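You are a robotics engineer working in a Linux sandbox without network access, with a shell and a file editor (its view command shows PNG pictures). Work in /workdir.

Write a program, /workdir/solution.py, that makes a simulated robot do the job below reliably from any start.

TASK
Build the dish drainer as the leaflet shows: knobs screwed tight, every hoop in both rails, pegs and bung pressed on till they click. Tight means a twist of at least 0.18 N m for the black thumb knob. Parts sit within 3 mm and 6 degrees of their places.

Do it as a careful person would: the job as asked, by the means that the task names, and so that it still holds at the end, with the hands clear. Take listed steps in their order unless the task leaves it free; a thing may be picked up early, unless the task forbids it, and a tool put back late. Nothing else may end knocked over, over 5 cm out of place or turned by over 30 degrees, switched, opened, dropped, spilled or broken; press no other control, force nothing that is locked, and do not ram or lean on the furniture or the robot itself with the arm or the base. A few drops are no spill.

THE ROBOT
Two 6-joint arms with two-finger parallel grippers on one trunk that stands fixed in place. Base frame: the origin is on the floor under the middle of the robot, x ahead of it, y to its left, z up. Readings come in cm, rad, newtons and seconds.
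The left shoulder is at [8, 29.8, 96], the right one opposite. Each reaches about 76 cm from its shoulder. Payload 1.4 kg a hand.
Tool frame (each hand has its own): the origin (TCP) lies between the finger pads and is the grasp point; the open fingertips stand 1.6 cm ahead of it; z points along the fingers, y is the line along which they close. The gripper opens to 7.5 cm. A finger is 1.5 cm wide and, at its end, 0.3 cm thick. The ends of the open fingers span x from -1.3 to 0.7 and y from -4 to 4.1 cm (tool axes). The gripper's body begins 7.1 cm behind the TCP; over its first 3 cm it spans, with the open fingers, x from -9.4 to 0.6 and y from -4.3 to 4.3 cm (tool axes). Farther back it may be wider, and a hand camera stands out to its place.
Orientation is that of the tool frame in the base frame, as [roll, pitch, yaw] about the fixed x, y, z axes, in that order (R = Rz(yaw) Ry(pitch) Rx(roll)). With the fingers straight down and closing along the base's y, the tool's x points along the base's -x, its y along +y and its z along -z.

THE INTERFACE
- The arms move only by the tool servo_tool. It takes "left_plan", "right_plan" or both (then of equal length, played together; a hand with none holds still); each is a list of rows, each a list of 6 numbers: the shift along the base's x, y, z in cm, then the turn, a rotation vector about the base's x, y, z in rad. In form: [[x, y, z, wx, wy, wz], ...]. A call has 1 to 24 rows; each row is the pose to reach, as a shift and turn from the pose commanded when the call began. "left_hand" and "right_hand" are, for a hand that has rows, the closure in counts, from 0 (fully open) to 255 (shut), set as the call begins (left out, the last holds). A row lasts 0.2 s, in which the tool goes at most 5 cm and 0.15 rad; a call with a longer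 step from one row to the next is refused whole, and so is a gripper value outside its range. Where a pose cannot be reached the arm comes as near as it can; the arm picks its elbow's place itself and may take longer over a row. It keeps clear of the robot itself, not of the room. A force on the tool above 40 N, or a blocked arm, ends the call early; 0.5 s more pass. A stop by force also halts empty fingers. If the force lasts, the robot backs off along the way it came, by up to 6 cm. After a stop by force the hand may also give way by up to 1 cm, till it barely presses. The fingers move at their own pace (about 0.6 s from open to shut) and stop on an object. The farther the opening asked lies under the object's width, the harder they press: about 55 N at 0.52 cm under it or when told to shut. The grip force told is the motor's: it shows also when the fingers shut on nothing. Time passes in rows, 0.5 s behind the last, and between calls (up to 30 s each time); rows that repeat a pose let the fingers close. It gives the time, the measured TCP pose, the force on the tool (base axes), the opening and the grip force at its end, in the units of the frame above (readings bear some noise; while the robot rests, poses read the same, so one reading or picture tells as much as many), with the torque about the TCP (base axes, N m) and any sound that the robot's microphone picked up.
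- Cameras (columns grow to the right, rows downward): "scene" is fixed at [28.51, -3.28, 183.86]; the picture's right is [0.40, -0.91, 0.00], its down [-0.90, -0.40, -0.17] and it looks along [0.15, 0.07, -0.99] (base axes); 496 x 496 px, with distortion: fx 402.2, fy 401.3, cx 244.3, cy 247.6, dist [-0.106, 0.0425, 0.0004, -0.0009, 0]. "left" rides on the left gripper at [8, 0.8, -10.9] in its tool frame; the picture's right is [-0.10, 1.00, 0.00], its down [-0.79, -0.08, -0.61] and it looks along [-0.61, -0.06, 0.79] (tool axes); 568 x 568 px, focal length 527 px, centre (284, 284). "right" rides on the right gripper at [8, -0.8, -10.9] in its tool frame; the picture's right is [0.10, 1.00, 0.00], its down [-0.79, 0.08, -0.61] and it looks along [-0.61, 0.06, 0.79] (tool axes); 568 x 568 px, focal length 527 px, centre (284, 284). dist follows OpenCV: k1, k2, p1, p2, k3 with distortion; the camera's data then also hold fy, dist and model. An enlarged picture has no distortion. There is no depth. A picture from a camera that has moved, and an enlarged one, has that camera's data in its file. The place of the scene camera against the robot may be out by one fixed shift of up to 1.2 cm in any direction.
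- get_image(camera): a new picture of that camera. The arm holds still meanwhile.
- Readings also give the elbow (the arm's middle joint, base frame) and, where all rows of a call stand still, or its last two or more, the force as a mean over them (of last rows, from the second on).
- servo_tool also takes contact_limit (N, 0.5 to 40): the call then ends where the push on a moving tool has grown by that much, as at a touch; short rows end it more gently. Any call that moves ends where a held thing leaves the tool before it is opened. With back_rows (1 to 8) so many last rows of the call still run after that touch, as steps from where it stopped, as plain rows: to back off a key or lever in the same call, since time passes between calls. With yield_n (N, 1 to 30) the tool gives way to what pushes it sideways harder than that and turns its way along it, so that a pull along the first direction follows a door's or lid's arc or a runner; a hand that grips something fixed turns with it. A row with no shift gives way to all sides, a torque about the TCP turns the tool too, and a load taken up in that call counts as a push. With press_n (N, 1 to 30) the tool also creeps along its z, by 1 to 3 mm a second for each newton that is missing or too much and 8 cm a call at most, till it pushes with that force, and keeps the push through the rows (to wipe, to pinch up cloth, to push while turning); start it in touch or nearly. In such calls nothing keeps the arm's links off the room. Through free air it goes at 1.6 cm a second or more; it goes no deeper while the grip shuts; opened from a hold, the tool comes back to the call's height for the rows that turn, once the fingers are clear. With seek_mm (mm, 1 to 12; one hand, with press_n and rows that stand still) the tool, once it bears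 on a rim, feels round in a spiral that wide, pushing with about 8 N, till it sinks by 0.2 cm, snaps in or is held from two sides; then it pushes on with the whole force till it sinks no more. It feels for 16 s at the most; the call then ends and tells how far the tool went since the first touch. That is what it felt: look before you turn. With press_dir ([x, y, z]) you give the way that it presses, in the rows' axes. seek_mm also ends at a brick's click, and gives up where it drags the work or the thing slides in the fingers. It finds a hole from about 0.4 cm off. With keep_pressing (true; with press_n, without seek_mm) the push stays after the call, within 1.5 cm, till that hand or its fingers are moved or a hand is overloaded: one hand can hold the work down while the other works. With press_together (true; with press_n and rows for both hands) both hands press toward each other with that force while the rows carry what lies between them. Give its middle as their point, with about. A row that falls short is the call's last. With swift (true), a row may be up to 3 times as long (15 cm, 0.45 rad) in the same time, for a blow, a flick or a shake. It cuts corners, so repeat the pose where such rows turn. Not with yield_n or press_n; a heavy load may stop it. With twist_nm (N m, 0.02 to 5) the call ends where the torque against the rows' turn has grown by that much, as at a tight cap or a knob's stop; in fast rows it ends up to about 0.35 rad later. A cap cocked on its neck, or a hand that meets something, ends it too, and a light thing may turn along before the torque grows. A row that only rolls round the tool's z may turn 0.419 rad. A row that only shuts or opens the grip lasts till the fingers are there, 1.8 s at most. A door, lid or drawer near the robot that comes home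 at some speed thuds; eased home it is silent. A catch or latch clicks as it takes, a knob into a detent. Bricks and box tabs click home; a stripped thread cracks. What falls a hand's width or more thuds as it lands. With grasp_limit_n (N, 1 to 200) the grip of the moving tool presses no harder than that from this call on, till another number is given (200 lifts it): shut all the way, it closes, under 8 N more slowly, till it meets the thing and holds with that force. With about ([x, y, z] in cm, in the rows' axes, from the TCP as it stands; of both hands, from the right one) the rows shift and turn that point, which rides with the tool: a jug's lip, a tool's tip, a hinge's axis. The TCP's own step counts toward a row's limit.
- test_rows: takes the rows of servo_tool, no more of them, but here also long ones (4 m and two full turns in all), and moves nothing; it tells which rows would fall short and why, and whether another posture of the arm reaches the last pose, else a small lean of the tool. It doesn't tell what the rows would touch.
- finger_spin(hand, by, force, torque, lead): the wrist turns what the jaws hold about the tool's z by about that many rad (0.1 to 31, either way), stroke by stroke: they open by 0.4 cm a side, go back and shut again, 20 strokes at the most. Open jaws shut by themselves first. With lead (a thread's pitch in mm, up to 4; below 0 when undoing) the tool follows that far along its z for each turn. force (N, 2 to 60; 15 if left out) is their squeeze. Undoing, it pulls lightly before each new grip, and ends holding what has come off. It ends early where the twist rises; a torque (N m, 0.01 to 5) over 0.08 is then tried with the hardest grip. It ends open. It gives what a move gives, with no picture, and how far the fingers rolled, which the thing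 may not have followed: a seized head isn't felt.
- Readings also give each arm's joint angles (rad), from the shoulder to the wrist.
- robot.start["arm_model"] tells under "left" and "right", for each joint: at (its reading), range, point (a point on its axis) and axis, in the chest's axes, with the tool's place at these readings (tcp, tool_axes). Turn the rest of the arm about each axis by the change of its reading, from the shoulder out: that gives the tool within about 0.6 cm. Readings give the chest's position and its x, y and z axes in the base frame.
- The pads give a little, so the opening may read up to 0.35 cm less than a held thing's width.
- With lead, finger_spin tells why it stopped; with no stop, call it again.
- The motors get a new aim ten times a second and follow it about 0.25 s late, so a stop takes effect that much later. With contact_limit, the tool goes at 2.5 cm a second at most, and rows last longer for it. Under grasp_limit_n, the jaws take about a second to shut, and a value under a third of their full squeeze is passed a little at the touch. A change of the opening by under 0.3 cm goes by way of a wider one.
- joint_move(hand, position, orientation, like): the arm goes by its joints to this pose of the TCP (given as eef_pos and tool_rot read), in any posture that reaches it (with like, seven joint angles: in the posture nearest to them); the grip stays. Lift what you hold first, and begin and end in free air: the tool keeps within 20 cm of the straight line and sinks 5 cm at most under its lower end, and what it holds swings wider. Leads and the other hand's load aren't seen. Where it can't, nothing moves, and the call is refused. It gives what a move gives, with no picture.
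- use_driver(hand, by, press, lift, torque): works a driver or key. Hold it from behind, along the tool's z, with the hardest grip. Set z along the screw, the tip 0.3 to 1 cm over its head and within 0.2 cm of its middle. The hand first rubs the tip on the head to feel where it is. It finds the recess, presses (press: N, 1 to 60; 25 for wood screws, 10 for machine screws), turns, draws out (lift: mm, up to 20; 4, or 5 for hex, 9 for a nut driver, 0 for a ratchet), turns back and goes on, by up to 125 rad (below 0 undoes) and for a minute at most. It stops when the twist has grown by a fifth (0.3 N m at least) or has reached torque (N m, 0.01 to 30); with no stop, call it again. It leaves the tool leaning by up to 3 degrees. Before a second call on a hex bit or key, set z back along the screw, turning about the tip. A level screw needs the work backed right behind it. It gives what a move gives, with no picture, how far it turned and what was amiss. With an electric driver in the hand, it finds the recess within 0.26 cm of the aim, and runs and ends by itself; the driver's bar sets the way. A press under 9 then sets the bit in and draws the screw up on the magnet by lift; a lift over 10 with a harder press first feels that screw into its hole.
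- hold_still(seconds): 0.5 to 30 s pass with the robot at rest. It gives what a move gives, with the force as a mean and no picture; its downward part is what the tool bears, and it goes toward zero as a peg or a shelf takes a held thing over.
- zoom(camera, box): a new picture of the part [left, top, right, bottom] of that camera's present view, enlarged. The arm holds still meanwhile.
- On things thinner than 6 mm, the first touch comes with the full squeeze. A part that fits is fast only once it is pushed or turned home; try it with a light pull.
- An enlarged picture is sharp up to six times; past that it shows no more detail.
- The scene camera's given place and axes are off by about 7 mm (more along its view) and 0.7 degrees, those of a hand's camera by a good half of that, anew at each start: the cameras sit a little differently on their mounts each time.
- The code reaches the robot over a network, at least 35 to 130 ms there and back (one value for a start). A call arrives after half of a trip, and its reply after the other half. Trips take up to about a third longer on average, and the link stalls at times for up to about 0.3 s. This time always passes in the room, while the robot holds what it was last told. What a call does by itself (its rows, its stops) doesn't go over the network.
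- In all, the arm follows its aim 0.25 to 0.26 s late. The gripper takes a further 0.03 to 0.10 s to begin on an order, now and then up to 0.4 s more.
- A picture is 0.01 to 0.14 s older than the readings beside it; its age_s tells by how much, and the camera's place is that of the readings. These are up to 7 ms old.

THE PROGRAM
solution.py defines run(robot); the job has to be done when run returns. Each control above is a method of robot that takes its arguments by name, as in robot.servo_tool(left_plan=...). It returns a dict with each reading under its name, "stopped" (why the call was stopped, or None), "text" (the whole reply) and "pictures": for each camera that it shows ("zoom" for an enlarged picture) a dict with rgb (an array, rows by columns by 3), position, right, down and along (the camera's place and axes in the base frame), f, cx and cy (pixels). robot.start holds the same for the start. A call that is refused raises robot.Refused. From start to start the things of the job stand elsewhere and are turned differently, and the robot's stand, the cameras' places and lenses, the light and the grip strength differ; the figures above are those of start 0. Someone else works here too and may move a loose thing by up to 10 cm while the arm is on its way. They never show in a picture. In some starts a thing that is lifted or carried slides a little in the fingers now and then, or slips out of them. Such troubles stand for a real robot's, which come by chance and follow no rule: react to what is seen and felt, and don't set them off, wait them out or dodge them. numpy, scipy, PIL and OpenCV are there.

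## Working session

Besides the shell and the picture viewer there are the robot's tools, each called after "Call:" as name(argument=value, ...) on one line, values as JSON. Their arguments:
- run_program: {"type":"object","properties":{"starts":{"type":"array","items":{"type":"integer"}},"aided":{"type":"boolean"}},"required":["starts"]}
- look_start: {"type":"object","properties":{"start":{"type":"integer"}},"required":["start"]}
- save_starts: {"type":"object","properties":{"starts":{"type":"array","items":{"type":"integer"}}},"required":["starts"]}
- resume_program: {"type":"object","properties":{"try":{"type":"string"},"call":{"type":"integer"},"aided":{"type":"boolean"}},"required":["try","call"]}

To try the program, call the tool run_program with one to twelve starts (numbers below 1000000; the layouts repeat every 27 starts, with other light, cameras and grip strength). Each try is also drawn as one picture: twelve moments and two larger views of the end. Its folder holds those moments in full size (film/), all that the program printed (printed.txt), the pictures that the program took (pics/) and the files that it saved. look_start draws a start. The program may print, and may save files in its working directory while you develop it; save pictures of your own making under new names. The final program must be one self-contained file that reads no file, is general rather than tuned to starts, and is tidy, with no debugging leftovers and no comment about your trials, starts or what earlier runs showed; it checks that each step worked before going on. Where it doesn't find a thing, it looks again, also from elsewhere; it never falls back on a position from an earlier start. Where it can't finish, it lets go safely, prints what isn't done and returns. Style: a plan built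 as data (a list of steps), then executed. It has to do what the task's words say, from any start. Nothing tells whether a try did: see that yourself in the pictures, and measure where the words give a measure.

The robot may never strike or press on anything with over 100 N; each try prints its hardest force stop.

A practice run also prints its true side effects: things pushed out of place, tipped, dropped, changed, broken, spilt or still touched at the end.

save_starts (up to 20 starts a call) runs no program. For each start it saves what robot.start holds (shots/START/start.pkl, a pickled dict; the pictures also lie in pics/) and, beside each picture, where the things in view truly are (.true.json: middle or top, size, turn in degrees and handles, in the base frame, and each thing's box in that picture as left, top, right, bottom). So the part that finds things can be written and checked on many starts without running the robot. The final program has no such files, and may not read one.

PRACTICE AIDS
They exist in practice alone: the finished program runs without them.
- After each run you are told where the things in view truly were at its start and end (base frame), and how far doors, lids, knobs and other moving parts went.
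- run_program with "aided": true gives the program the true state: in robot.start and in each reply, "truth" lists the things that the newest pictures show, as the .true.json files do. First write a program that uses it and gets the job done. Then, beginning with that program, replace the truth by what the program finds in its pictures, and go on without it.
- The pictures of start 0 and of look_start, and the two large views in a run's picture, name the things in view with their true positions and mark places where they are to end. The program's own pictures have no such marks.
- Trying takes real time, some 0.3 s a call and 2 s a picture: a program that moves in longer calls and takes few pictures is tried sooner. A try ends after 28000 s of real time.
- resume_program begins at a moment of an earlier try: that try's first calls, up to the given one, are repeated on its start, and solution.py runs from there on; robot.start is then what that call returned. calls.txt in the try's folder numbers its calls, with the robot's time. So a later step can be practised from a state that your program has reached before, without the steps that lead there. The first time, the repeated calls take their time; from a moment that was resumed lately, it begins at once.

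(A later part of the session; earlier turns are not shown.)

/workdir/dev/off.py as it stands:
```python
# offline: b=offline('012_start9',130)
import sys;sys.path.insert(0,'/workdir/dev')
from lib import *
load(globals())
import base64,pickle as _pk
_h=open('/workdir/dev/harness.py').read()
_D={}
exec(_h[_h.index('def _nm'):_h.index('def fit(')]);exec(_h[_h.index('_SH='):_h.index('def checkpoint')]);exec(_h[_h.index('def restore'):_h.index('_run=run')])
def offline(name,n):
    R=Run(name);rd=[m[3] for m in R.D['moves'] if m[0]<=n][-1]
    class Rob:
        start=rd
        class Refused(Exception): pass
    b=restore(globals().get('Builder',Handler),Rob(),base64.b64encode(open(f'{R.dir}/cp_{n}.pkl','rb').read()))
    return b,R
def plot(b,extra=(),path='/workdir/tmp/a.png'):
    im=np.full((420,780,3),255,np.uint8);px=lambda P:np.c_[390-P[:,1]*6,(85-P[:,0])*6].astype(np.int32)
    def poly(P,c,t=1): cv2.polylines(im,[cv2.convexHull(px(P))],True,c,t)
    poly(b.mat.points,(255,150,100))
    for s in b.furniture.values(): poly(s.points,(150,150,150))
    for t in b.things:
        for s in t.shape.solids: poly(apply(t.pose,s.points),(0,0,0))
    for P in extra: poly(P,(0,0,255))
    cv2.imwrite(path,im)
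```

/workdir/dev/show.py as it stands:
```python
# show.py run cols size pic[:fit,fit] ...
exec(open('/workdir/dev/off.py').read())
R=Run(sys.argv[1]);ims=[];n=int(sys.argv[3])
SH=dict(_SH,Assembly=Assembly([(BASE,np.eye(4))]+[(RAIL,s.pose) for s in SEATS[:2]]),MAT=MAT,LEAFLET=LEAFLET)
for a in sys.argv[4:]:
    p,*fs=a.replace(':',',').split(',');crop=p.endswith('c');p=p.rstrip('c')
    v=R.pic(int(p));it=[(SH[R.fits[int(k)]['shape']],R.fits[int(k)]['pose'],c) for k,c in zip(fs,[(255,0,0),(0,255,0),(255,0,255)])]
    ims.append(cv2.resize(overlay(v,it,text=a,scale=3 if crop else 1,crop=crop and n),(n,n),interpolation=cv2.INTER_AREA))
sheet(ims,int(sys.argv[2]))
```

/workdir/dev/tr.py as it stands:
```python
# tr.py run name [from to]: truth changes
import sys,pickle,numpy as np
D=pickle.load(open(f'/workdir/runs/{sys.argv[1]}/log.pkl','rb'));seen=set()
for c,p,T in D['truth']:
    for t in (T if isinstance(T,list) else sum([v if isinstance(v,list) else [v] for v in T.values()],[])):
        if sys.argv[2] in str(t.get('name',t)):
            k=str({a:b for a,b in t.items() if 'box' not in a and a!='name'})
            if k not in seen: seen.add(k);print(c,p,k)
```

```bash
cd /workdir && head -270 src/f_handling.py
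```

```text
# ---------------------------------------------------------------- handling

HOVER = 4.5
FOOTPRINT = Shape([block((-HALF_WIDTH, HALF_WIDTH), (-HALF_LENGTH, HALF_LENGTH), (-1, RIM))])
PROBE = Shape([lathe([(0.5, 0), (0.5, 1.5)])])
Move = namedtuple("Move", "cost arm grip opening start end")


class Handler(Bench):
    """Looks at loose things closely, picks them up and puts them down."""

    def nearest_arm(self, point):
        return min(self.arms, key=lambda arm: norm(point[:2] - arm.chain.foot[:2]))

    def loose(self, part=None):
        return [thing for thing in self.things if thing.shape not in (BASE, STAND)
                and not thing.mounted and part in (None, thing.shape)]

    def close_view(self, points, distance, bodies, unlike=None):
        """A slanting view from a hand that shows the most of the points, unlike another view."""
        middle = points.mean(0)
        arm = self.nearest_arm(middle)
        self.call_on(arm)
        if arm.opening < OPEN - 0.3:
            arm.set_opening(OPEN)

        def merit(tool):
            view = arm.foresight(tool)
            shown = (view.shows(points, 25) & self.in_sight(view, points, bodies)).mean()
            slant = min(angle(view.eye - middle, Z), 50 * DEG)
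            apart = min(angle(view.eye - middle, unlike.eye - middle), 60 * DEG) if unlike else 0
            return 3 * shown + slant + 2 * apart - 0.15 * norm(arm.angles(tool) - arm.angles(arm.aim))

        for farther in (0, 5, 10, 20):
            options = self.viewpoints(arm, [middle], distance + farther, 20)
            if options:
                self.travel(arm, max(options, key=merit))
                return arm.look()
        raise Trouble("there is no place to look from")

    def audit(self, view, *but):
        """Checks the other loose things that a close view happens to show; tells whether none is gone."""
        gone = []
        for thing in self.loose():
            part, bodies = thing.shape, self.bodies(thing)
            if (thing in but or part is HOOP or norm(thing.middle - view.eye) > 40
                    or self.in_sight(view, apply(thing.pose, np.r_[part.inner, part.swatch]), bodies).mean() < 0.75):
                continue
            found = self.match(part, thing.pose, view, bodies, 0.5, 0.1)
            if not thing.sure and found.upright and found.likeness > 0.9 * part.usual_likeness and part is not RAIL:
                thing.pose, thing.sure = found.pose, True
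            elif thing.sure and found.likeness < 0.12:
                thing.sure = False
                gone.append(thing)
        return not gone

    def look_out(self, arm, thing):
        """A view taken before the hand goes down, in which the neighbours must be where they were."""
        view = arm.look()
        if not self.audit(view, thing):
            raise Trouble(f"something near the {thing.shape.name} has been moved")
        return view

    def readings(self, thing, view):
        """Matches for a thing round its last place: lying flat, and leaning on something."""
        part, bodies = thing.shape, self.bodies(thing)
        flat = self.spot(part, view, grid(thing.middle, 2.4, 2.4, 0.3), bodies)
        best = max(flat, default=Match(0.0, thing.pose, view))
        leaning = [self.match(part, thing.pose, view, bodies, 0.3, 0.15)]
        if max(best, *leaning).likeness < 0.75 or not best.upright:
            upright = max((found for found in flat if found.upright), default=best)
            guesses = [thing.pose, best.pose] + [upright.pose] * (upright is not best)
            for guess, axis in itertools.product(guesses, circle(1, 0, count=6)):
                tilt = turn(axis * min(0.55 / part.leverage[0], 0.45), apply(guess, part.middle))
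                leaning.append(self.match(part, tilt @ guess, view, bodies, 0.3, 0.2))
        leaning = [self.match(part, found.pose, view, bodies, 0.1, 0.1) for found in sorted(leaning)[-6:]]
        matches = flat + [found._replace(leaning=True) for found in leaning]
        best = max(matches)
        if best.likeness < (0.8 if part.colour else 0.5):
            elsewhere = [found for found in self.spot(part, view, grid(thing.middle, 12, 12, 0.5), bodies, 6, 0.1)
                         if found.likeness > best.likeness + 0.05 and found.evidence > 0.7 * best.evidence
                         and self.vacant(part, found.pose, thing)]
            if elsewhere:
                return [max(elsewhere)]
        return matches

    def cross_check(self, thing, firsts, seconds):
        """Of the readings in two views, the way of lying that fits both best."""
        part, bodies = thing.shape, self.bodies(thing)

        def seen_like(found, anchor):
            shift = apply(anchor.pose, part.middle) - apply(found.pose, part.middle)
            again = self.match(part, pose(shift) @ found.pose, anchor.view, bodies, 0.35, 0.02 + 0.05 * found.leaning)
            return again._replace(leaning=found.leaning)

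        pairs = []
        for found in sorted(firsts)[-10:] + sorted(seconds)[-10:]:
            first = seen_like(seen_like(found, max(seconds)), max(firsts))
            pairs.append((first, seen_like(first, max(seconds))))
        return self.ranged(part, *max(pairs, key=lambda pair: pair[0].evidence + pair[1].evidence))

    def ranged(self, part, first, second):
        """The second match at the middle one of three ranges: by its size, by the first match and by the ground."""
        points = np.array([apply(found.pose, part.middle) for found in (first, second)])
        rays = unit(points - [first.view.eye, second.view.eye])
        crossing = np.linalg.lstsq(rays.T, points[0] - points[1], rcond=None)[0][1]
        farther = np.median([0, crossing, self.floor_gap(part, second.pose) / -rays[1, 2]])
        return second._replace(pose=pose(farther * rays[1]) @ second.pose)

    def examine(self, thing):
        """Finds out just how a thing lies, from two sides unless it plainly stands upright.

        Tells whether it was there; if not, it is forgotten.
        """
        part, view, earlier = thing.shape, None, None
        for _ in range(4):
            before = thing.middle
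            view = self.close_view(apply(thing.pose, part.inner), 20 + 1.2 * part.radius, self.bodies(thing), view)
            matches = self.readings(thing, view)
            self.audit(view, thing)
            found = max(matches)
            if found.likeness < 0.7 * part.usual_likeness:
                continue
            moved = norm(apply(found.pose, part.middle) - before) > 2.4
            if earlier and not moved:
                found = self.cross_check(thing, earlier, matches)
            thing.pose, thing.leaning = found.pose, found.leaning
            if not moved and (earlier or found.upright and found.likeness > 0.6):
                thing.sure = True
                return True
            earlier = matches
        self.things.remove(thing)
        self.refuted.append(thing)
        return False

    def check_place(self, carrier, view=None):
        """Finds the base or the stand by hand; the fixed camera helps out, and a far shift has to be seen twice."""
        for _ in range(4):
            before = carrier.pose
            view = self.close_view(apply(before, carrier.shape.skin[::9]), 38, [], view)
            if not self.refind(carrier, view):
                self.call_on(None)
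                self.refind(carrier, self.scene_view(apply(before, circle(32, 0))))
            elif norm(change(before, carrier.pose)[:3]) < 2.2:
                return view
        raise Trouble(f"the {'base' if carrier is self.base else 'hoop stand'} is not to be found")

    def empty_slots(self, but=None):
        hoops = [hoop for hoop in self.all_of(HOOP) if hoop is not but]
        return [T for T in self.stand.pose @ STAND_SLOTS if all(norm((T - hoop.pose)[:2, 3]) > 2 for hoop in hoops)]

    def examine_stand(self):
        """Measures the hoop stand, and looks in its slots for any hoop that is missed."""
        view = None
        for _ in range(3):
            view = self.check_place(self.stand, view)
            matches = [self.match(HOOP, slot, view, self.bodies(), 0.1, 0.2) for slot in self.empty_slots()]
            likely = sorted(matches, reverse=True)[:len(STAND_SLOTS) - len(self.all_of(HOOP))]
            self.things += [Thing(HOOP, found.pose) for found in likely if found.likeness > 0.42]
            if len(self.all_of(HOOP)) == len(STAND_SLOTS):
                self.stand.sure = True
                return
        raise Trouble("a hoop is not in the stand")

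    def forget_doubles(self):
        """Of two things that have turned out to be the same, keeps one to be looked at again."""
        for one, other in itertools.combinations(self.loose(), 2):
            if one.shape is other.shape and norm(one.middle - other.middle) < 2.0 and other in self.things:
                self.things.remove(other)
                one.sure = False

    def take_inventory(self):
        """Finds whatever is missing, and looks closely at whatever is in doubt."""
        with self.keeping_high():
            for _ in range(30):
                self.forget_doubles()
                if doubtful := [thing for thing in self.loose() if not thing.sure]:
                    self.examine(min(doubtful, key=lambda thing: thing.middle[1]))
                elif self.missing():
                    self.survey()
                elif not self.stand.sure or len(self.all_of(HOOP)) < len(STAND_SLOTS):
                    self.examine_stand()
                else:
                    return
        raise Trouble("the parts cannot be made out")

    def locate(self, thing):
        """Measures a thing that is about to be gripped; tells whether it was there."""
        found = self.examine(thing)
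        self.take_inventory()
        return found and thing in self.things

    def track(self, thing, view, slack):
        """Follows a thing as the hand comes nearer; one that is on its guides goes with the base."""
        if thing.mounted:
            self.track_base(view, apply(inv(self.base.pose), thing.pose[:3, 3]))
            return
        lean, bodies = slack / 2 if thing.leaning else 0.015, self.bodies(thing)
        found = self.match(thing.shape, thing.pose, view, bodies, slack, lean)
        if found.likeness < 0.6:
            rough = self.match(thing.shape, thing.pose, view, bodies, 3 * slack, lean)
            other = self.match(thing.shape, rough.pose, view, bodies, slack, lean)
            if other.likeness > found.likeness + 0.1:
                found = other
        if found.likeness > 0.25 or found.support > 0.45:
            thing.pose = found.pose
        elif self.in_sight(view, apply(thing.pose, thing.shape.inner), bodies).mean() > 0.3:
            raise Trouble(f"the {thing.shape.name} has moved")

    def reach(self, arm, thing, grip, poses, opening, rise=HOVER, ignore=(), spare=0.25):
        """Of some poses of a thing, the one where a grip is easiest, and its cost."""
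        hand, options = whole_hand(round(opening, 1)), []
        for T in poses:
            tool = T @ grip.tool
            if tool[2, 2] > -0.25 or (hand.corners @ tool[2, :3]).min() + tool[2, 3] < self.table + 0.1:
                continue
            if arm.room(tool) > 0.06:
                room = min(map(arm.room, (tool, raised(tool, rise), backed(tool, HOVER))))
                if room > 0.06:
                    misses = sum(norm(change(miss, tool) / [3, 3, 3, 1, 1, 1]) < 0.45 for miss in thing.misses)
                    options.append((0.3 / room + 0.2 * abs(arm.angles(tool)[5]) + 3 * misses, T, tool))
        best = (np.inf, None)
        for cost, T, tool in sorted(options, key=lambda option: option[0]):
            if cost < best[0] - 0.3 and self.floor_gap(hand, tool) > 0.1 and self.gap(hand, tool, ignore, 0.3) > 0.25:
                gap = min(*(self.gap(hand, backed(tool, h), ignore) for h in (0, 1.5, 3, HOVER)),
                          *(self.gap(hand_shape(grip.width), raised(tool, h), [thing]) for h in (0, 2)))
                if gap > spare and min(self.wrist_gap(arm, raised(tool, h)) for h in (0, rise)) > 1.0:
                    sights = apply(T, [grip.point, grip.point * [1, 1, 0.2]])
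                    screens = self.bodies(thing, self.base, margin=0.15 if thing in ignore else 0.9)
                    cost += 1 / gap + 2 * hidden((tool @ arm.mount)[:3, 3], sights, screens).sum()
                    cost += 3 * (self.floor_gap(hand, tool, 0.6) < 0.1)
                    best = min(best, (cost, T), key=lambda option: option[0])
        return best

    def holds(self, thing, grips, arms):
        """Moves without an end: the ways in which a thing can be gripped where it lies, best first."""
        part, found = thing.shape, []
        gap = self.floor_gap(part, thing.pose)
        starts = part.alike(raised(thing.pose, -max(gap, -0.4) if gap < 0.3 else 0))
        for grip, arm in itertools.product(grips, arms):
            for play, extra in ((2.0, 0), (1.0, 1), (0.6, 5)):
                opening = min(grip.width + play, OPEN)
                cost, start = self.reach(arm, thing, grip, starts, opening)
                if start is not None:
                    start = pose(thing.pose[:3, 3], start[:3, :3])
                    found.append(Move(grip.cost + cost + extra, arm, grip, opening, start, None))
                    break
        return sorted(found, key=lambda move: move.cost)

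    def plan_move(self, thing, holds, ends, rise=HOVER, spare=0.25):
        """The best move that takes a thing, by one of some holds, to one of some poses; or None."""
        best = None
        for hold in holds:
            if best and hold.cost > best.cost - 1:
                break
            cost, end = self.reach(hold.arm, thing, hold.grip, ends, hold.grip.release, rise, [thing], spare)
            if end is not None and (not best or hold.cost + cost < best.cost):
                best = hold._replace(cost=hold.cost + cost, end=end)
        return best

    def grasp(self, thing, move):
        arm, grip = move.arm, move.grip
        thing.pose = thing.origin = move.start
        thing.misses.append(move.start @ grip.tool)
        self.call_on(arm)
        arm.set_opening(move.opening)
        self.travel(arm, backed(thing.pose @ grip.tool, HOVER))
        self.track(thing, self.look_out(arm, thing), 0.25)
        tool = thing.pose @ grip.tool
        arm.play([backed(tool, HOVER)] * 2 + between(backed(tool, HOVER), backed(tool, 0.3), 0.5), rest=3)
```

```bash
cd /workdir && tail -n +271 src/f_handling.py
```

```text
        if arm.read("contact_force")[2] > 16:
            raise Trouble(f"the fingers met something on their way to the {thing.shape.name}")
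        self.track(thing, arm.look(), 0.1)
        arm.line(thing.pose @ grip.tool, 0.2, rest=1)
        arm.set_opening(0)
        hold = inv(arm.tool) @ thing.pose
        point = apply(hold, grip.point)
        hold = pose(-Y * point[1]) @ turn(swing((hold @ grip.tool)[:3, 1], Y), point) @ hold
        arm.held, arm.hold, arm.grip = thing, hold, grip
        if not arm.gripping:
            raise Trouble(f"the fingers missed the {thing.shape.name}")
        thing.misses.clear()

    def pick(self, thing, move):
        """Grips and lifts a thing. A leaning rail is levelled first, for it may be cocked on a stud."""
        self.grasp(thing, move)
        arm, tool, lean = move.arm, move.arm.tool, swing(thing.pose[:3, 2], Z)
        level = raised(turn(lean, thing.middle) @ tool, thing.shape.radius * norm(lean))
        if thing.shape is RAIL and 2 * DEG < norm(lean) < 10 * DEG and self.gap(RAIL, thing.pose, [thing]) < 0.3:
            if arm.room(raised(level, HOVER)) > 0.03:
                tool = level
                arm.line(tool, 0.3, rest=2)
        arm.line(raised(tool, HOVER), 0.4 if thing.shape is HOOP else 0.8)

    def check_hold(self, arm, view):
        """Measures where the held thing is in the fingers; tells whether it was seen."""
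        thing, tool = arm.held, arm.tool
        if not arm.gripping:
            raise Trouble(f"the {thing.shape.name} has slipped out")
        frame = tool @ pose(apply(arm.hold, arm.grip.point))
        sway = 8 if thing.shape is HOOP else 1
        spread = np.array([0.04, 0.02, 0.04, 0.1 * sway, 0.4, 0.1])
        found = None
        for wide in (1, [8, 1, 8, 4, 12, 2], [20, 2, 20, 5, 30, 4]):
            other = fit(thing.shape, tool @ arm.hold, [view], spread * wide, self.bodies(thing), frame)
            if not found or other.support > found.support + 0.06 + 5 / (found.count + 1):
                found = other
        if found.support < 0.25 and found.count > 30:
            return False
        thing.pose, arm.hold = found.pose, inv(tool) @ found.pose
        return True

    def let_go(self, arm):
        thing, arm.held = arm.held, None
        if not thing.mounted:
            thing.pose = arm.tool @ arm.hold
        arm.set_opening(arm.grip.release)
        arm.line(backed(arm.aim, HOVER), 0.6, rest=2)

    def put_down(self, arm, end):
        """Sets the held thing down by sight or, if it is not seen, by touch."""
        self.travel(arm, raised(end @ inv(arm.hold), 3.0))
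        if self.check_hold(arm, arm.look()):
            tool = end @ inv(arm.hold)
            near = raised(tool, 0.6)
            arm.play(between(arm.aim, near, 0.6) + between(near, raised(tool, -0.15), 0.2), rest=1)
        else:
            arm.press(3, rest=15)
        self.let_go(arm)

    def free_places(self, thing, rotation, near, within, keep_out=()):
        """Free places, the roomy and the near ones first: for each, the poses that fit there."""
        part, standing = thing.shape, thing.shape.standing(rotation)
        low, high = self.mat.points[:, :2].min(0) - [0, 15], self.mat.points[:, :2].max(0) + [0, 16]
        footprint = apply(standing, part.inner[::len(part.inner) // 20 + 1] / 0.75 - part.middle / 3)
        footprint = (footprint[:, None] + circle(1.0, 0, count=4)).reshape(-1, 3)
        turns = [turn(Z * (self.mat_yaw + yaw * DEG)) for yaw in range(0, 360, 90 if part is RAIL else 15)]
        footprints = np.vstack([apply(T, footprint) for T in turns])
        places, taken = self.on_ground(grid(near, within, within, 1.5)), []
        places = places[((places[:, :2] > low) & (places[:, :2] < high)).all(1)]
        places = places[np.argsort(norm(places[:, :2] - near[:2], axis=1))]
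        for spare, place in itertools.product((2.8, 2.0) if part is RAIL else (2.0, 1.0), places):
            if any(norm(place - other) < 2 * min(spare, 2) for other in taken):
                continue
            if self.gap(PROBE, pose(place), [thing]) < spare:
                continue
            under = self.on_ground(footprints + place)
            fine = (under[:, 2] == place[2]) & ((under[:, :2] > low) & (under[:, :2] < high)).all(1)
            for solid in keep_out:
                fine &= solid.distance(footprints + place) > 0
            poses = [pose(place) @ T @ standing for T in itertools.compress(turns, fine.reshape(len(turns), -1).all(1))]
            poses = [T for T in poses if self.gap(part, T, [thing], spare) == spare]
            if poses:
                taken.append(place)
                yield [each for T in poses for each in part.alike(T, 4 if rotation[2, 2] < 0.999 else 1)]

    def carry(self, thing, holds, places, next_grips=None):
        """Takes a thing to the first of some places that will do; tells whether there was one."""
        for ends in itertools.islice(places, 24 if holds else 0):
            move = self.plan_move(thing, holds, ends, spare=1.0)
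            if move and next_grips and not self.can_grip(thing, move.end, next_grips):
                ends = [T for T in ends if self.can_grip(thing, T, next_grips)]
                move = self.plan_move(thing, holds, ends, spare=1.0)
            if move:
                self.pick(thing, move)
                self.put_down(move.arm, move.end)
                return True
        return False

    def can_grip(self, thing, T, grips):
        """Whether a thing that is let go in a pose can be taken again by one of some grips."""
        poses = thing.shape.alike(thing.shape.settled(T), 4)
        return any(self.reach(arm, thing, grip, poses, grip.release, ignore=[thing])[0] < np.inf
                   for grip in grips for arm in self.arms)

    def set_aside(self, thing, keep_out=()):
        """Moves a thing to a handy place: upright, or lying so that the next grip can right it or turn it round."""
        part, middle = thing.shape, thing.middle
        tilt, holds = angle(thing.pose[:3, 2], Z), self.holds(thing, part.grips, self.arms)
        arms = sorted({hold.arm for hold in holds}, key=lambda arm: norm((middle - arm.chain.foot)[:2]))
        righting = [grip for grip in part.grips if 40 < abs(grip.pitch) < (70 if part.leans else 55)]
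        turning = [grip for grip in part.grips if grip.pitch == -90]
        for rest in part.rests:
            new_tilt = angle(rest[:3, 2], Z)
            if new_tilt > tilt + 0.6:
                break
            steep, slanting = ([grip for grip in part.grips[::2] if low <= (rest @ grip.tool)[2, 2] < high]
                               for low, high in ((-2, -0.9), (-0.9, -0.6)))
            next_grips = [righting, turning] if 1 < new_tilt < 2 else [steep, slanting]
            for grips, arm, rotation in itertools.product(next_grips, arms, part.releases(rest)):
                places = (ends for ends in self.free_places(thing, rotation, arm.chain.foot + 36 * X, 36, keep_out)
                          if new_tilt < tilt - 0.3 or norm(apply(ends[0], part.middle) - middle) > 2)
                if self.carry(thing, holds, places, grips):
                    return True
        return False

    def shift(self, thing, keep_out=()):
        """Sets a thing aside or, if it is hemmed in, one of its neighbours."""
        if self.set_aside(thing, keep_out):
            return
        around = lathe([(15, 0), (15, 200)], *thing.middle[:2])
        for other in sorted(self.in_lane(around, self.loose()), key=lambda other: norm(other.middle - thing.middle)):
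            if other is not thing and other.shape is not HOOP and other in self.things:
                if not self.locate(other) or self.set_aside(other, [*keep_out, around]):
                    return
        raise Trouble(f"the {thing.shape.name} cannot be gripped where it lies")

    def lane(self, shape, T, way):
        """The room that a shape sweeps on its way, with some to spare."""
        points = apply(T, shape.corners)
        points = points[ConvexHull(points).vertices, None] + np.r_[circle(2.2, -1, count=8), circle(2.2, 20, count=8)]
        return Solid(np.r_[points, points + way].reshape(-1, 3))

    def in_lane(self, lane, things):
        return [thing for thing in things if lane.distance(apply(thing.pose, thing.shape.points)).min() < 0]

    def working_place(self):
        """Where the base should stand so that a hand can turn straight above each stud."""
        base = self.base.pose
        front = self.mat.points[:, 0].min()

        def cost(goal):
            way = goal - base[:3, 3]
            lane = self.lane(FOOTPRINT, base, way)
            studs = apply(base, [(*stud, 0) for stud in STUDS]) + way
            far = max(min(norm((stud - arm.frames(arm.aim)[0, :3, 3])[:2]) for arm in self.arms) for stud in studs)
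            overhang = front + 0.5 - (apply(base, [(*post, 0) for post in STUDS + PINS]) + way)[:, 0].min()
            cramped = 17.5 - abs(studs[:, 1] - self.stand.middle[1]).min()
            return (0.3 * max(far - 43.5, 0) ** 2 + 2 * max(overhang, 0) ** 2 + 0.2 * max(overhang + 3, 0)
                    + 0.25 * max(cramped, 0) + 0.15 * norm(way) + min(norm(way), 0.7) + len(self.in_lane(lane, self.loose()))
                    + 99 * len(self.in_lane(lane, [self.stand])))

        return min(grid(base[:3, 3] - 10 * X, 12, 18, 1.0), key=cost)

    def rim_grip(self, way):
        """The arm and the grip for sliding the base, where the pull runs through its middle."""
        base = self.base.pose
        half = np.array([HALF_WIDTH, HALF_LENGTH]) - 0.2
        point = (way @ base[:3, :3])[:2]
        across = np.argmax(abs(point) / half)
        point *= half[across] / abs(point[across])
        options = []
        for aside, yaw, roll, arm in itertools.product((0, -2, 2, -4, 4), (0, 180), (0, -7, 7), self.arms):
            at = point.copy()
            at[1 - across] = np.clip(at[1 - across] + aside, 3 - half[1 - across], half[1 - across] - 3)
            for grip in pinches((*at, RIM - 0.4), 0.4, 0.25, abs(aside) + abs(roll), yaw + 90 - 90 * across, roll)[22:27]:
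                cost, _ = self.reach(arm, self.base, grip, [base], 2.4)
                if cost < np.inf and arm.room(pose(way) @ base @ grip.tool) > 0.1:
                    lane = self.lane(whole_hand(2.4), base @ grip.tool, way)
                    options.append((cost + grip.cost + 3 * len(self.in_lane(lane, self.loose())), arm, grip, lane))
        if not options:
            raise Trouble("the rim of the base is out of reach")
        return min(options, key=lambda option: option[0])[1:]

    def pull_base(self, arm, grip, way):
        self.call_on(arm)
        arm.set_opening(2.4)
        self.travel(arm, raised(self.base.pose @ grip.tool, HOVER))
        self.track_base(arm.look(), grip.point, 3.0)
        tool = self.base.pose @ grip.tool
        arm.line(raised(tool, 1.0), 0.7, rest=2)
        arm.line(tool, 0.3, rest=2)
        arm.set_opening(0)
        if not 0.15 < arm.opening < 0.8:
            raise Trouble("the fingers missed the rim")
        end = pose(way) @ tool
        for force in (3, 4.5, 6, 8):
            left = (end[:3, 3] - arm.tool[:3, 3]) @ unit(way)
            if left > 0.6:
                path = between(pose(-left * unit(way)) @ end, end, 0.6)
                arm.play([arm.pushing(T, force * unit(way)) for T in path], rest=2)
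        arm.line(arm.tool, 0.6)
        self.shift_load(self.base, pose((arm.tool - tool)[:3, 3]) @ self.base.pose)
        self.level(self.base)
        arm.set_opening(2.0)
        arm.line(raised(arm.aim, HOVER))

    def track_base(self, view, point, doubt=1.0):
        """Measures the base against the hand, most exactly round a point of the base."""
        base = self.base.pose
        shape, bodies = self.assembly([thing for thing in self.load(self.base) if thing.shape in (BASE, RAIL)])
        if len(shape.visible_edges(base, view, bodies)[0]) < 80:
            shape, bodies = self.assembly(self.landmarks(self.base))
        about = apply(base, point)
        guess = turn(swing(base[:3, 2], Z), about) @ base
        spread = np.array([0.12 * doubt, 0.12 * doubt, 0.08 + 0.04 * doubt, 0.4, 0.4, 0.3 * doubt])
        frame = pose(about, guess[:3, :3])
        found = fit(shape, guess, [view], spread, bodies, frame)
        if found.support < 0.7:
            others = [fit(shape, guess @ pose(Y * along), [view], (0.6, 0.25, *spread[2:5], 2), bodies, frame)
                      for along in (-1.5, -1, -0.5, 0, 0.5, 1, 1.5)]
            other = fit(shape, max(others, key=lambda each: each.support).pose, [view], spread, bodies, frame)
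            if other.support > found.support + 0.04 and other.support * other.count > found.support * found.count + 3:
                found = other
        if found.support > 0.27:
            self.shift_load(self.base, found.pose)
        elif found.count > 50:
            raise Trouble("the base has moved")

    def clear_way(self, way):
        """Sets aside what the base or the hand would run into; returns the arm and its grip."""
        lanes = [self.lane(FOOTPRINT, self.base.pose, way)]
        for _ in range(20):
            blocking = self.in_lane(lanes[0], self.loose())
            if not blocking:
                arm, grip, lane = self.rim_grip(way)
                lanes[1:] = [lane]
                blocking = self.in_lane(lane, self.loose())
                if not blocking:
                    return arm, grip
            thing = max(blocking, key=lambda thing: thing.shape.radius)
            if self.locate(thing) and any(self.in_lane(lane, [thing]) for lane in lanes):
                self.shift(thing, lanes)
        raise Trouble("the way of the base cannot be cleared")

    def bring_base_near(self):
        for near_enough in (1.2, 2.1, 2.1):
            way = self.working_place() - self.base.pose[:3, 3]
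            if norm(way) < near_enough:
                return
            self.pull_base(*self.clear_way(way), way)
            self.check_place(self.base)
```

```bash
cd /workdir && cat src/g_building.py
```

```text
# ---------------------------------------------------------------- building

# A seat is a part's place on the base. At entry above it the part meets its guides with
# its feet (points of the part); it is then laid down, screwed or clicked on.
Seat = namedtuple("Seat", "part pose entry fasten feet", defaults=([(0, 0, 0)],))
RAIL_TOP = FLOOR + 2.0
SEATS = (
    [Seat(RAIL, pose((x, 5.5, FLOOR), rot(Z * 90 * DEG)), STUD_TOP - FLOOR, "lay", [11.5 * X, -11.5 * X])
     for x in (5, -5)]
    + [Seat(KNOB, pose((*stud, RAIL_TOP)), STUD_TOP - RAIL_TOP, "screw") for stud in STUDS]
    + [Seat(BUNG, pose((*DRAIN, DRAIN_TOP - 0.86)), 0.86, "click")]
    + [Seat(HOOP, pose((0, 5.5 + y, FLOOR)), 2.0, "lay", [5 * X, -5 * X]) for y in HOOP_HOLES]
    + [Seat(CUP, pose((*RING, FLOOR)), RING_TOP - FLOOR, "lay")]
    + [Seat(DIVIDER, pose((*RING, FLOOR + 0.2)), 7.8, "lay")]
    + [Seat(PEG, pose((*pin, FLOOR)), PIN_TOP - FLOOR, "click") for pin in PINS]
)
TURNING_GRIP = min(KNOB.grips, key=lambda grip: grip.cost)
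KNOB_CLEARANCE = 0.4  # the hand turns a knob as if it stood this much higher, clear of the rail
TIGHT = 0.42  # N m as read, which includes the friction of the wrist
# A picture tells least along the line of sight. Each try at a seat gives how far off in
# that direction the hand first looks from (None: no extra look), and how far off it aims.
TRIES = ((0, 0), (None, 0), (-7, 0.15), (8, -0.15), (0, 0.3), (None, -0.3))
GIVE = 1 / 30  # cm per N that the hand yields without the readings showing it
STEEPEST = {"lay": 23, "screw": 0, "click": 15}  # the most pitch, in degrees, of a grip that mounts a part
SEATED = {"lay": 0.4, "screw": 0.25, "click": 0.25}  # the most that a seated part may seem to stand proud
UPRIGHT = 1.6 * DEG  # a hoop that leans more in the play of its holes is set straight


def seated(seat, offset):
    return offset[2] < SEATED[seat.fasten] and abs(offset[5]) < 4 * DEG


class Builder(Handler):
    """Puts the parts on the base."""

    def find_bench(self):
        for arm in self.arms:
            self.choose_home(arm)
        with self.keeping_high():
            self.call_on(None)
        self.find_base()
        self.find_mat()
        self.find_leaflet()

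    def calibrate_arms(self):
        with self.keeping_high():
            for arm in self.arms:
                self.call_on(arm)
                self.calibrate(arm)
        shift = np.mean([arm.errors[FOOT] for arm in self.arms], axis=0)
        self.furniture.update({name: Solid(solid.points + shift) for name, solid in TRUNK.items()})

    def plan_mount(self, thing, seat):
        place = self.base.pose @ seat.pose
        arms = [self.nearest_arm(place[:3, 3])] if seat.fasten == "screw" else self.arms
        grips = [grip for grip in seat.part.grips
                 if abs(grip.pitch) <= STEEPEST[seat.fasten] and abs(grip.point[0]) < 5]
        holds, ends = self.holds(thing, grips, arms), seat.part.alike(place)
        if thing.mounted and holds:
            return holds[0]._replace(end=min(ends, key=lambda end: norm(change(holds[0].start, end))))
        return self.plan_move(thing, holds, ends, seat.entry + 3)

    def relay_places(self, thing, seat, lane):
        """Free places between the arms from which a thing could be mounted."""
        middle = min(apply(self.base.pose, np.outer(np.arange(-15, 16), Y)), key=lambda point: abs(point[1]))
        for ends in itertools.islice(self.free_places(thing, np.eye(3), middle, 18, [lane]), 24):
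            now, thing.pose = thing.pose, ends[0]
            move = self.plan_mount(thing, seat)
            thing.pose = now
            if move:
                yield ends

    def fetch(self, seat):
        """Picks up a part in a grip that can mount it, after clearing its seat and putting it handy."""
        place = self.base.pose @ seat.pose
        arm, lane = self.nearest_arm(place[:3, 3]), self.lane(seat.part, place, Z)
        for _ in range(8):
            blocking = self.in_lane(lane, self.loose())
            thing = min(blocking or self.loose(seat.part),
                        key=lambda thing: (thing.shape is seat.part, norm((thing.middle - arm.chain.foot)[:2])))
            if not self.locate(thing):
                continue
            if thing.shape is seat.part and len(blocking) < 2:
                if move := self.plan_mount(thing, seat):
                    self.pick(thing, move)
                    return move
                if self.nearest_arm(thing.middle) is not arm and self.carry(
                        thing, self.holds(thing, seat.part.grips, self.arms), self.relay_places(thing, seat, lane)):
                    continue
            self.shift(thing, [lane])
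        raise Trouble(f"the {seat.part.name} cannot be gripped as it has to be")

    def above(self, arm, seat, height):
        """The tool's pose that holds the part so high above its seat."""
        return self.base.pose @ raised(seat.pose, height) @ inv(arm.hold)

    def standoff(self, arm, seat):
        """Where the feet of the held part are, seen from their places."""
        return apply(inv(self.base.pose @ seat.pose) @ arm.tool @ arm.hold, seat.feet) - seat.feet

    def sight(self, arm, seat, doubt=1.0):
        """Measures the held part and the base in one picture; returns the part's height."""
        view = arm.look()
        if not self.check_hold(arm, view) and not arm.held.mounted:
            raise Trouble(f"the {seat.part.name} is not seen in the fingers")
        self.track_base(view, seat.pose[:3, 3], doubt)
        return self.standoff(arm, seat)[:, 2].max()

    def take_bearings(self, arm, seat, aside):
        """Sights the seat from well above it, and from so far aside if there is room."""
        tool = self.above(arm, seat, seat.entry + 3)
        shifted = pose(aside * unit(tool[:3, 0] * [1, 1, 0])) @ tool
        self.travel(arm, shifted if arm.room(shifted) > 0.1 and self.arm_gap(arm, shifted) > 2 else tool)
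        self.sight(arm, seat, 2.0)

    def sink(self, arm, seat, height):
        """Lowers the part straight down toward a height; returns the height that it gets to."""
        arm.line(raised(arm.aim, min((self.above(arm, seat, height) - arm.aim)[2, 3], 0)), 0.3, rest=1)
        return self.standoff(arm, seat)[:, 2].max()

    def approach(self, arm, seat, aside):
        """Lowers the part to just over its guides, aiming off by what the soft arm lags sideways."""
        high, low = (self.above(arm, seat, seat.entry + height) for height in (2.2, 1.1))
        arm.play(between(arm.aim, high, 0.6) + between(high, low, 0.3), rest=3)
        self.sight(arm, seat)
        for height in (0.7, 0.3):
            lag = 0.8 * change(arm.tool, arm.aim) * [1, 1, 0, 0, 0, 1]
            tool = self.above(arm, seat, seat.entry + height) @ pose(aside * X)
            arm.line(changed(tool, np.clip(lag, -0.5, 0.5)), 0.2, rest=2)

    def enter(self, arm, seat, feel):
        """Tries to get the part onto its guides, if need be by feeling round; tells whether it went."""
        if seat.fasten == "click":
            return self.snap(arm, 22, seek_mm=4) or self.sight(arm, seat) < seat.entry - 0.5
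        if self.sink(arm, seat, seat.entry - 0.8) > seat.entry - 0.35:
            if not feel:
                return False
            arm.press(8, seek_mm=4)
            return self.enter(arm, seat, feel=False)
        deeper = max(seat.entry - 1.6, 0)
        return (seat.fasten == "screw"
                or self.sink(arm, seat, deeper) + GIVE * arm.read("contact_force")[2] < deeper + 0.8)

    def insert(self, arm, seat):
        """Brings the held part over its seat and onto its guides."""
        if seat.fasten == "screw":
            seat = max(self.strokes(arm, seat), key=len)[0]
        for tries, (lookout, aside) in enumerate(TRIES):
            if lookout is not None:
                self.take_bearings(arm, seat, lookout)
            if norm(rotvec(arm.hold @ arm.grip.tool)) > 15 * DEG:
                raise Trouble(f"the {seat.part.name} has turned in the fingers")
            self.approach(arm, seat, aside)
            if self.enter(arm, seat, feel=tries > 0 and seat.part in (RAIL, KNOB)):
                arm.held.mounted = True
                return
        raise Trouble(f"the {seat.part.name} does not go in")

    def lay(self, arm, seat):
        """Lowers the part all the way; one that sticks is pressed down."""
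        arm.line(self.above(arm, seat, -0.1), 0.3, rest=2)
        for force, options in ((0, {}), (3, {}), (8, {}), (10, {"seek_mm": 3})):
            if force:
                arm.press(force, **options)
            if self.sight(arm, seat) < 0.2:
                return
        arm.held.mounted = False
        raise Trouble(f"the {seat.part.name} does not go down")

    def snap(self, arm, force, **options):
        """Presses; tells whether a click was heard."""
        self.link.heard = ""
        arm.press(force, **options)
        return "snap" in self.link.heard or "click" in self.link.heard

    def click(self, arm, seat):
        if "snap" in self.link.heard or "click" in self.link.heard:
            return
        if not (self.snap(arm, 30, rest=15) or self.sight(arm, seat) < 0.15):
            arm.held.mounted = False
            raise Trouble(f"the {seat.part.name} does not click")

    def strokes(self, arm, seat):
        """The clockwise rows of seats through which the hand can turn a knob."""
        rows, hand = [[]], whole_hand(5.4)
        for yaw in np.arange(0, 4 * np.pi, 0.14):
            turned = seat._replace(pose=seat.pose @ turn(-Z * yaw))
            tool = self.above(arm, turned, 0.2)
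            if min(arm.room(tool), arm.room(raised(tool, 4))) > 0.06 and self.gap(hand, tool, [arm.held]) > 0.25:
                rows[-1].append(turned)
            else:
                rows.append([])
        rows = [row for row in rows if len(row) >= 5]
        if not rows:
            raise Trouble("there is no room to turn the knob")
        return rows

    def present_stroke(self, arm, seat):
        def merit(row):
            return len(row) - 100 * min(norm(change(arm.aim, self.above(arm, each, 0))[3:]) for each in row)

        return max(self.strokes(arm, seat), key=merit)

    def seating(self, thing, seat, view):
        """How a part sits on its guides, as a shift and turn from its seat; None if it is not seen there."""
        self.track_base(view, seat.pose[:3, 3])
        thing.pose = self.base.pose @ seat.pose
        spread = (0.04, 0.04, 0.3, 2 if seat.part is HOOP else 0.7, 0.7, 8 if seat.part is DIVIDER else 0.5)
        fits = [fit(seat.part, raised(thing.pose, height), [view], spread, self.bodies(thing), thing.pose)
                for height in (0, min(seat.entry, 1.2) / 2)]
        found = fits[int(fits[1].support > fits[0].support + 0.03)]
        return change(np.eye(4), inv(thing.pose) @ found.pose) if found.support > 0.35 else None

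    def regrip(self, arm, row):
        """Turns the open hand back along a row and takes the knob again; returns the knob's height."""
        arm.set_opening(5.4)
        arm.play([self.above(arm, seat, KNOB_CLEARANCE) for seat in row[::2][::-1]], rest=3, swift=True)
        offset = self.seating(arm.held, row[0], arm.look())
        if offset is None:
            raise Trouble("the knob is not on its stud")
        if norm(self.standoff(arm, row[0]) - Z * KNOB_CLEARANCE) > 0.25:
            arm.line(self.above(arm, row[0], KNOB_CLEARANCE), rest=2)
        arm.set_opening(0)
        if not arm.gripping:
            raise Trouble("the fingers missed the knob")
        return offset[2]

    def ahead(self, arm, row, height):
        """The tool's poses along what is left of a row."""
        tools = [self.above(arm, seat, height) for seat in row]
        return tools[np.argmin([norm(change(arm.aim, tool)[3:]) for tool in tools]) + 1:]

    def tighten(self, arm, row):
        """Turns on by little until the knob is tight; tells whether the row sufficed."""
        for tool in self.ahead(arm, row, KNOB_CLEARANCE):
            arm.play([tool], rest=2)
            if arm.read("torque")[2] > TIGHT:
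                return True
        return False

    def screw(self, arm, seat):
        """Turns a knob down stroke by stroke; each stroke draws the loose base back to where it stood."""
        anchor = self.base.pose @ seat.pose
        arm.play(self.ahead(arm, self.present_stroke(arm, seat), 0.2)[:24], twist_nm=0.25)
        arm.grip, arm.hold = TURNING_GRIP, inv(TURNING_GRIP.tool)
        for _ in range(500 // len(self.present_stroke(arm, seat))):
            row = self.present_stroke(arm, seat)
            height = self.regrip(arm, row)
            drift = change(anchor, self.base.pose @ seat.pose)[:3] * [1, 1, 0]
            tools = [pose(-np.clip(drift, -0.4, 0.4)) @ tool for tool in self.ahead(arm, row, KNOB_CLEARANCE)]
            if height > 0.2:
                arm.play(tools[1::2], swift=True)
            elif arm.play(tools[:24], twist_nm=0.15) and self.tighten(arm, row):
                return
        raise Trouble("the knob does not get tight")

    def inspect(self, thing, seat, view=None):
        """The seating of a part that was left on its guides; a doubtful one is seen from more sides."""
        offsets = []
        for k in range(3):
            if k or not view:
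                points = apply(thing.pose, seat.part.inner)
                view = self.close_view(points, 20 + seat.part.radius, self.bodies(thing), view)
            offset = self.seating(thing, seat, view)
            self.level(self.base)
            if offset is not None:
                offsets.append(offset)
                if seated(seat, offset) or len(offsets) > 1:
                    break
        if not offsets:
            thing.mounted = thing.sure = False
            raise Trouble(f"the {seat.part.name} is not in its place")
        return offsets[-1]

    def occupant(self, seat):
        """The part that an earlier attempt left on a seat, if any."""
        place = (self.base.pose @ seat.pose)[:3, 3]
        return next((thing for thing in self.all_of(seat.part)
                     if thing.mounted and norm((thing.pose[:3, 3] - place)[:2]) < 1.4), None)

    def take_again(self, thing, seat, offset):
        """Grips a part that is already on its guides."""
        thing.pose = self.base.pose @ seat.pose @ pose(Z * offset[2], rot(Z * offset[5]))
        move = self.plan_mount(thing, seat)
        if not move:
            raise Trouble(f"the {seat.part.name} cannot be gripped again")
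        self.grasp(thing, move)
        return move

    def finish(self, move, seat):
        """Brings the held part home and lets go of it; returns its seating."""
        arm, thing, seat = move.arm, move.arm.held, seat._replace(pose=inv(self.base.pose) @ move.end)
        self.link.heard = ""
        if not thing.mounted:
            self.insert(arm, seat)
        getattr(self, seat.fasten)(arm, seat)
        self.let_go(arm)
        return self.inspect(thing, seat, arm.look())

    def mount(self, seat):
        thing = self.occupant(seat)
        move = self.take_again(thing, seat, self.inspect(thing, seat)) if thing else self.fetch(seat)
        thing = move.arm.held
        offset = self.finish(move, seat)
        for _ in range(2):
            if seat.part is HOOP and abs(offset[3]) > UPRIGHT:
                offset = self.finish(self.take_again(thing, seat, offset), seat)
        if not seated(seat, offset):
            raise Trouble(f"the {seat.part.name} does not sit right")
        thing.finished = True

    def lift_clear(self, arm):
        for _ in range(5):
            higher = (raised if arm.held else backed)(arm.tool, 2.5)
            if arm is self.at_work and self.arm_gap(arm, arm.tool) < 2.0 and arm.room(higher) > 0.02:
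                arm.line(higher, 0.6)

    def stow(self, arm):
        """Puts what the hand holds on any free place."""
        thing, grip = arm.held, arm.grip._replace(tool=inv(arm.hold))
        for rest in thing.shape.rests:
            places = self.free_places(thing, rest[:3, :3], arm.chain.foot + 34 * X, 36)
            if thing.shape is HOOP:
                places = ([slot] for slot in self.empty_slots(thing))
            for ends in itertools.islice(places, 20):
                _, end = self.reach(arm, thing, grip, [T for end in ends for T in thing.shape.alike(end)],
                                    grip.release, ignore=[thing])
                if end is not None:
                    return self.put_down(arm, end)
        self.put_down(arm, thing.origin)

    def free_hands(self):
        """Gets the hands empty and clear."""
        for arm in self.arms:
            if arm.held and (arm.held.mounted or not arm.gripping):
                if not arm.held.mounted:
                    T = arm.tool @ arm.hold
                    arm.held.pose, arm.held.sure = raised(T, -self.floor_gap(arm.held.shape, T)), False
                arm.held = None
            if not arm.held and arm.read("grasp_force") > 3:
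                arm.set_opening(min(arm.opening + 1.0, OPEN))
            self.lift_clear(arm)
            if arm.held:
                self.stow(arm)

    def recover(self):
        """Finds out how things stand after a failed attempt."""
        self.free_hands()
        if self.stand:
            with self.keeping_high():
                self.check_place(self.base)
            self.take_inventory()

    def withdraw(self):
        self.free_hands()
        self.call_on(None)

    def attempt(self, step):
        """Carries out a step, trying again after a trouble; tells whether it is done."""
        for tries in range(5):
            try:
                if tries:
                    self.recover()
                step.action(self, *step.arguments)
                return True
            except Trouble as trouble:
                print(f"{step.name}: {trouble}")
        return False


# ---------------------------------------------------------------- the plan

Step = namedtuple("Step", "name action arguments", defaults=((),))
WITHDRAW = Step("take the hands away", Builder.withdraw)
PLAN = [
    Step("find the base and the table", Builder.find_bench),
    Step("calibrate the arms", Builder.calibrate_arms),
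    Step("find the parts", Builder.take_inventory),
    Step("bring the base within reach", Builder.bring_base_near),
    *(Step(f"mount {part.name} {number}", Builder.mount, (seat,))
      for part, seats in itertools.groupby(SEATS, key=lambda seat: seat.part)
      for number, seat in enumerate(seats, 1)),
    WITHDRAW,
]


def run(robot):
    builder = Builder(robot)
    for done, step in enumerate(PLAN):
        if not builder.attempt(step):
            builder.attempt(WITHDRAW)
            print("Not done:", ", ".join(step.name for step in PLAN[done:-1] or [step]))
            return
    print("The dish drainer is built.")
```

```bash
cd /workdir && cat dev/l.sh; sh dev/l.sh 034_start56 140 330 170 | grep -v servo_tool | head -120
```

```text
#!/bin/bash
# l.sh run from to [width]: log without any fits
grep -v "fit#\|False .'stops so far[^']*'\]\|LET_GO\|PUT_DOWN\|SNAP\|CHECKPOINT" /workdir/runs/$1/log.txt | awk -v a=${2:-0} -v b=${3:-99999} '{n=substr($1,2)+0; if(n>=a&&n<=b)print}' | tr -s ' ' | sed 's/^\[\([0-9]*\) \(p[0-9]*\) [0-9]*s\]/\1 \2/; s/\[ /[/g; s/ \]/]/g; s/; the commanded pose is now the measured one//' | cut -c1-${4:-170}
141 p49 EXAMINE knob@[56.63 -19.97 74.65] T3
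143 p50 AUDIT sure knob@[49.65 -16.02 74.55] T3
143 p50 AUDIT sure knob@[44.85 -18.52 74.63] T1
143 p50 EXAMINE rail@[35.64 -19.11 75.32] T94
149 p52 EXAMINE knob@[39.4 -11.41 74.58] T1
153 p54 EXAMINE rail@[35.41 41.47 75.26] T94
163 p57 CHECK_PLACE hoop stand@[57.1 33.88 74.39] T1 
165 p58 ===== bring the base within reach
165 p58 EXAMINE rail@[35.63 -19.62 75.32] T93
178 p62 SET_ASIDE rail@[35.1 -20.27 75.27] T92 
178 p62 -> False
178 p62 EXAMINE knob@[44.85 -18.52 74.63] T1
180 p63 SET_ASIDE knob@[44.67 -18.52 74.8] T0 
180 p63 GRASP knob@[44.67 -18.52 74.8] T0 move(right c=2.3 g=0.00 z0=[-0. -0. -1.] to [42. -40.49 74.01] x1=[-0.96 0.27 -0.])
193 p66 -> True
193 p66 EXAMINE rail@[35.1 -20.27 75.27] T92
199 p68 SET_ASIDE rail@[35.05 -19.92 75.22] T90 
199 p68 GRASP rail@[35.05 -19.92 75.22] T90 move(left c=19.4 g=8.50 z0=[0. -0.71 -0.71] to [59.99 57.82 74.85] x1=[-0.7 0.51 -0.49])
206 p70 TROUBLE in grasp the rail has moved
206 p70 RECOVER
208 p70 CHECK_PLACE BASE@[62.67 3.17 74.71] T0
212 p71 EXAMINE rail@[36.74 -19.52 74.62] T89
220 p74 SET_ASIDE rail@[34.49 -18.26 75.3] T92 
220 p74 GRASP rail@[34.49 -18.26 75.3] T92 move(left c=10.6 g=7.50 z0=[-0.04 -0.26 -0.96] to [59.99 57.82 74.85] x1=[-0.96 0.19 -0.18])
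229 p76 TROUBLE in grasp the fingers missed the rail
229 p76 RECOVER
235 p76 CHECK_PLACE BASE@[62.63 3.21 74.71] T0
239 p77 EXAMINE rail@[36.95 -17.65 75.99] T92
244 p79 EXAMINE rail@[35.01 -18.04 75.41] T90
253 p82 SET_ASIDE rail@[35.24 -20.2 75.26] T91 
253 p82 -> False
253 p82 EXAMINE knob@[38.98 -11.62 74.72] T0
255 p83 SET_ASIDE knob@[39.02 -11.6 74.83] T0 
255 p83 GRASP knob@[39.02 -11.6 74.83] T0 move(right c=5.5 g=0.25 z0=[-0.13 0. -0.99] to [48. -40.49 74.01] x1=[-0.49 0.86 0.13])
268 p86 -> True
268 p86 EXAMINE rail@[35.24 -20.2 75.26] T91
274 p88 SET_ASIDE rail@[35.04 -20.6 75.57] T90 
274 p88 GRASP rail@[35.04 -20.6 75.57] T90 move(left c=14.5 g=8.50 z0=[-0.01 -0.71 -0.71] to [59.99 57.82 74.85] x1=[-0.7 0.51 -0.49])
281 p90 TROUBLE in grasp the rail has moved
281 p90 RECOVER
283 p90 CHECK_PLACE BASE@[62.57 3.28 74.71] T0
287 p91 EXAMINE rail@[36.74 -20.27 74.71] T89
292 p93 SET_ASIDE rail@[35.07 -19.25 75.27] T92 
292 p93 GRASP rail@[35.07 -19.25 75.27] T92 move(left c=14.5 g=8.50 z0=[-0.03 -0.71 -0.71] to [59.99 57.82 74.85] x1=[-0.7 0.51 -0.49])
299 p95 TROUBLE in grasp the rail has moved
299 p95 RECOVER
301 p95 CHECK_PLACE BASE@[62.54 3.3 74.71] T0
305 p96 EXAMINE rail@[36.74 -19.15 74.69] T90
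310 p98 SET_ASIDE rail@[35.13 -19.86 75.43] T92 
310 p98 GRASP rail@[35.13 -19.86 75.43] T92 move(left c=20.5 g=8.50 z0=[-0.03 -0.72 -0.7] to [59.99 57.82 74.85] x1=[-0.7 0.51 -0.49])
317 p100 TROUBLE in grasp the rail has moved
317 p100 ===== take the hands away
```

```bash
cd /workdir && python dev/tr.py 034_start56 rail | head -20; python dev/show.py 034_start56 3 500 49 57 58 59 69 75; sh dev/l.sh 034_start56 100 142 170 | head -30
```

```text
5 0 {'centre': [37.4, 12.8, 75.7], 'size': [25.6, 2.4, 2.0], 'yaw': -96.0, 'tilt': 0, 'foot_top_z': [74.7, 76.7]}
5 0 {'centre': [46.4, 8.4, 75.7], 'size': [25.6, 2.4, 2.0], 'yaw': -90.0, 'tilt': 0, 'foot_top_z': [74.7, 76.7]}
100 p34 JM 15.300000000000011 [-0.01 -0.01 0.]
127 p42 EXAMINE peg@[57.71 -40.15 75.69] T96
129 p43 AUDIT sure peg@[52.36 -32.15 74.65] T1
131 p44 EXAMINE bung@[47.3 -32.79 74.63] T2
133 p45 EXAMINE peg@[40.35 -31.84 75.05] T1
135 p46 EXAMINE divider@[62.93 -28.44 74.69] T1
137 p47 EXAMINE cup@[73.82 -24.08 77.16] T94
141 p49 EXAMINE knob@[56.63 -19.97 74.65] T3
```

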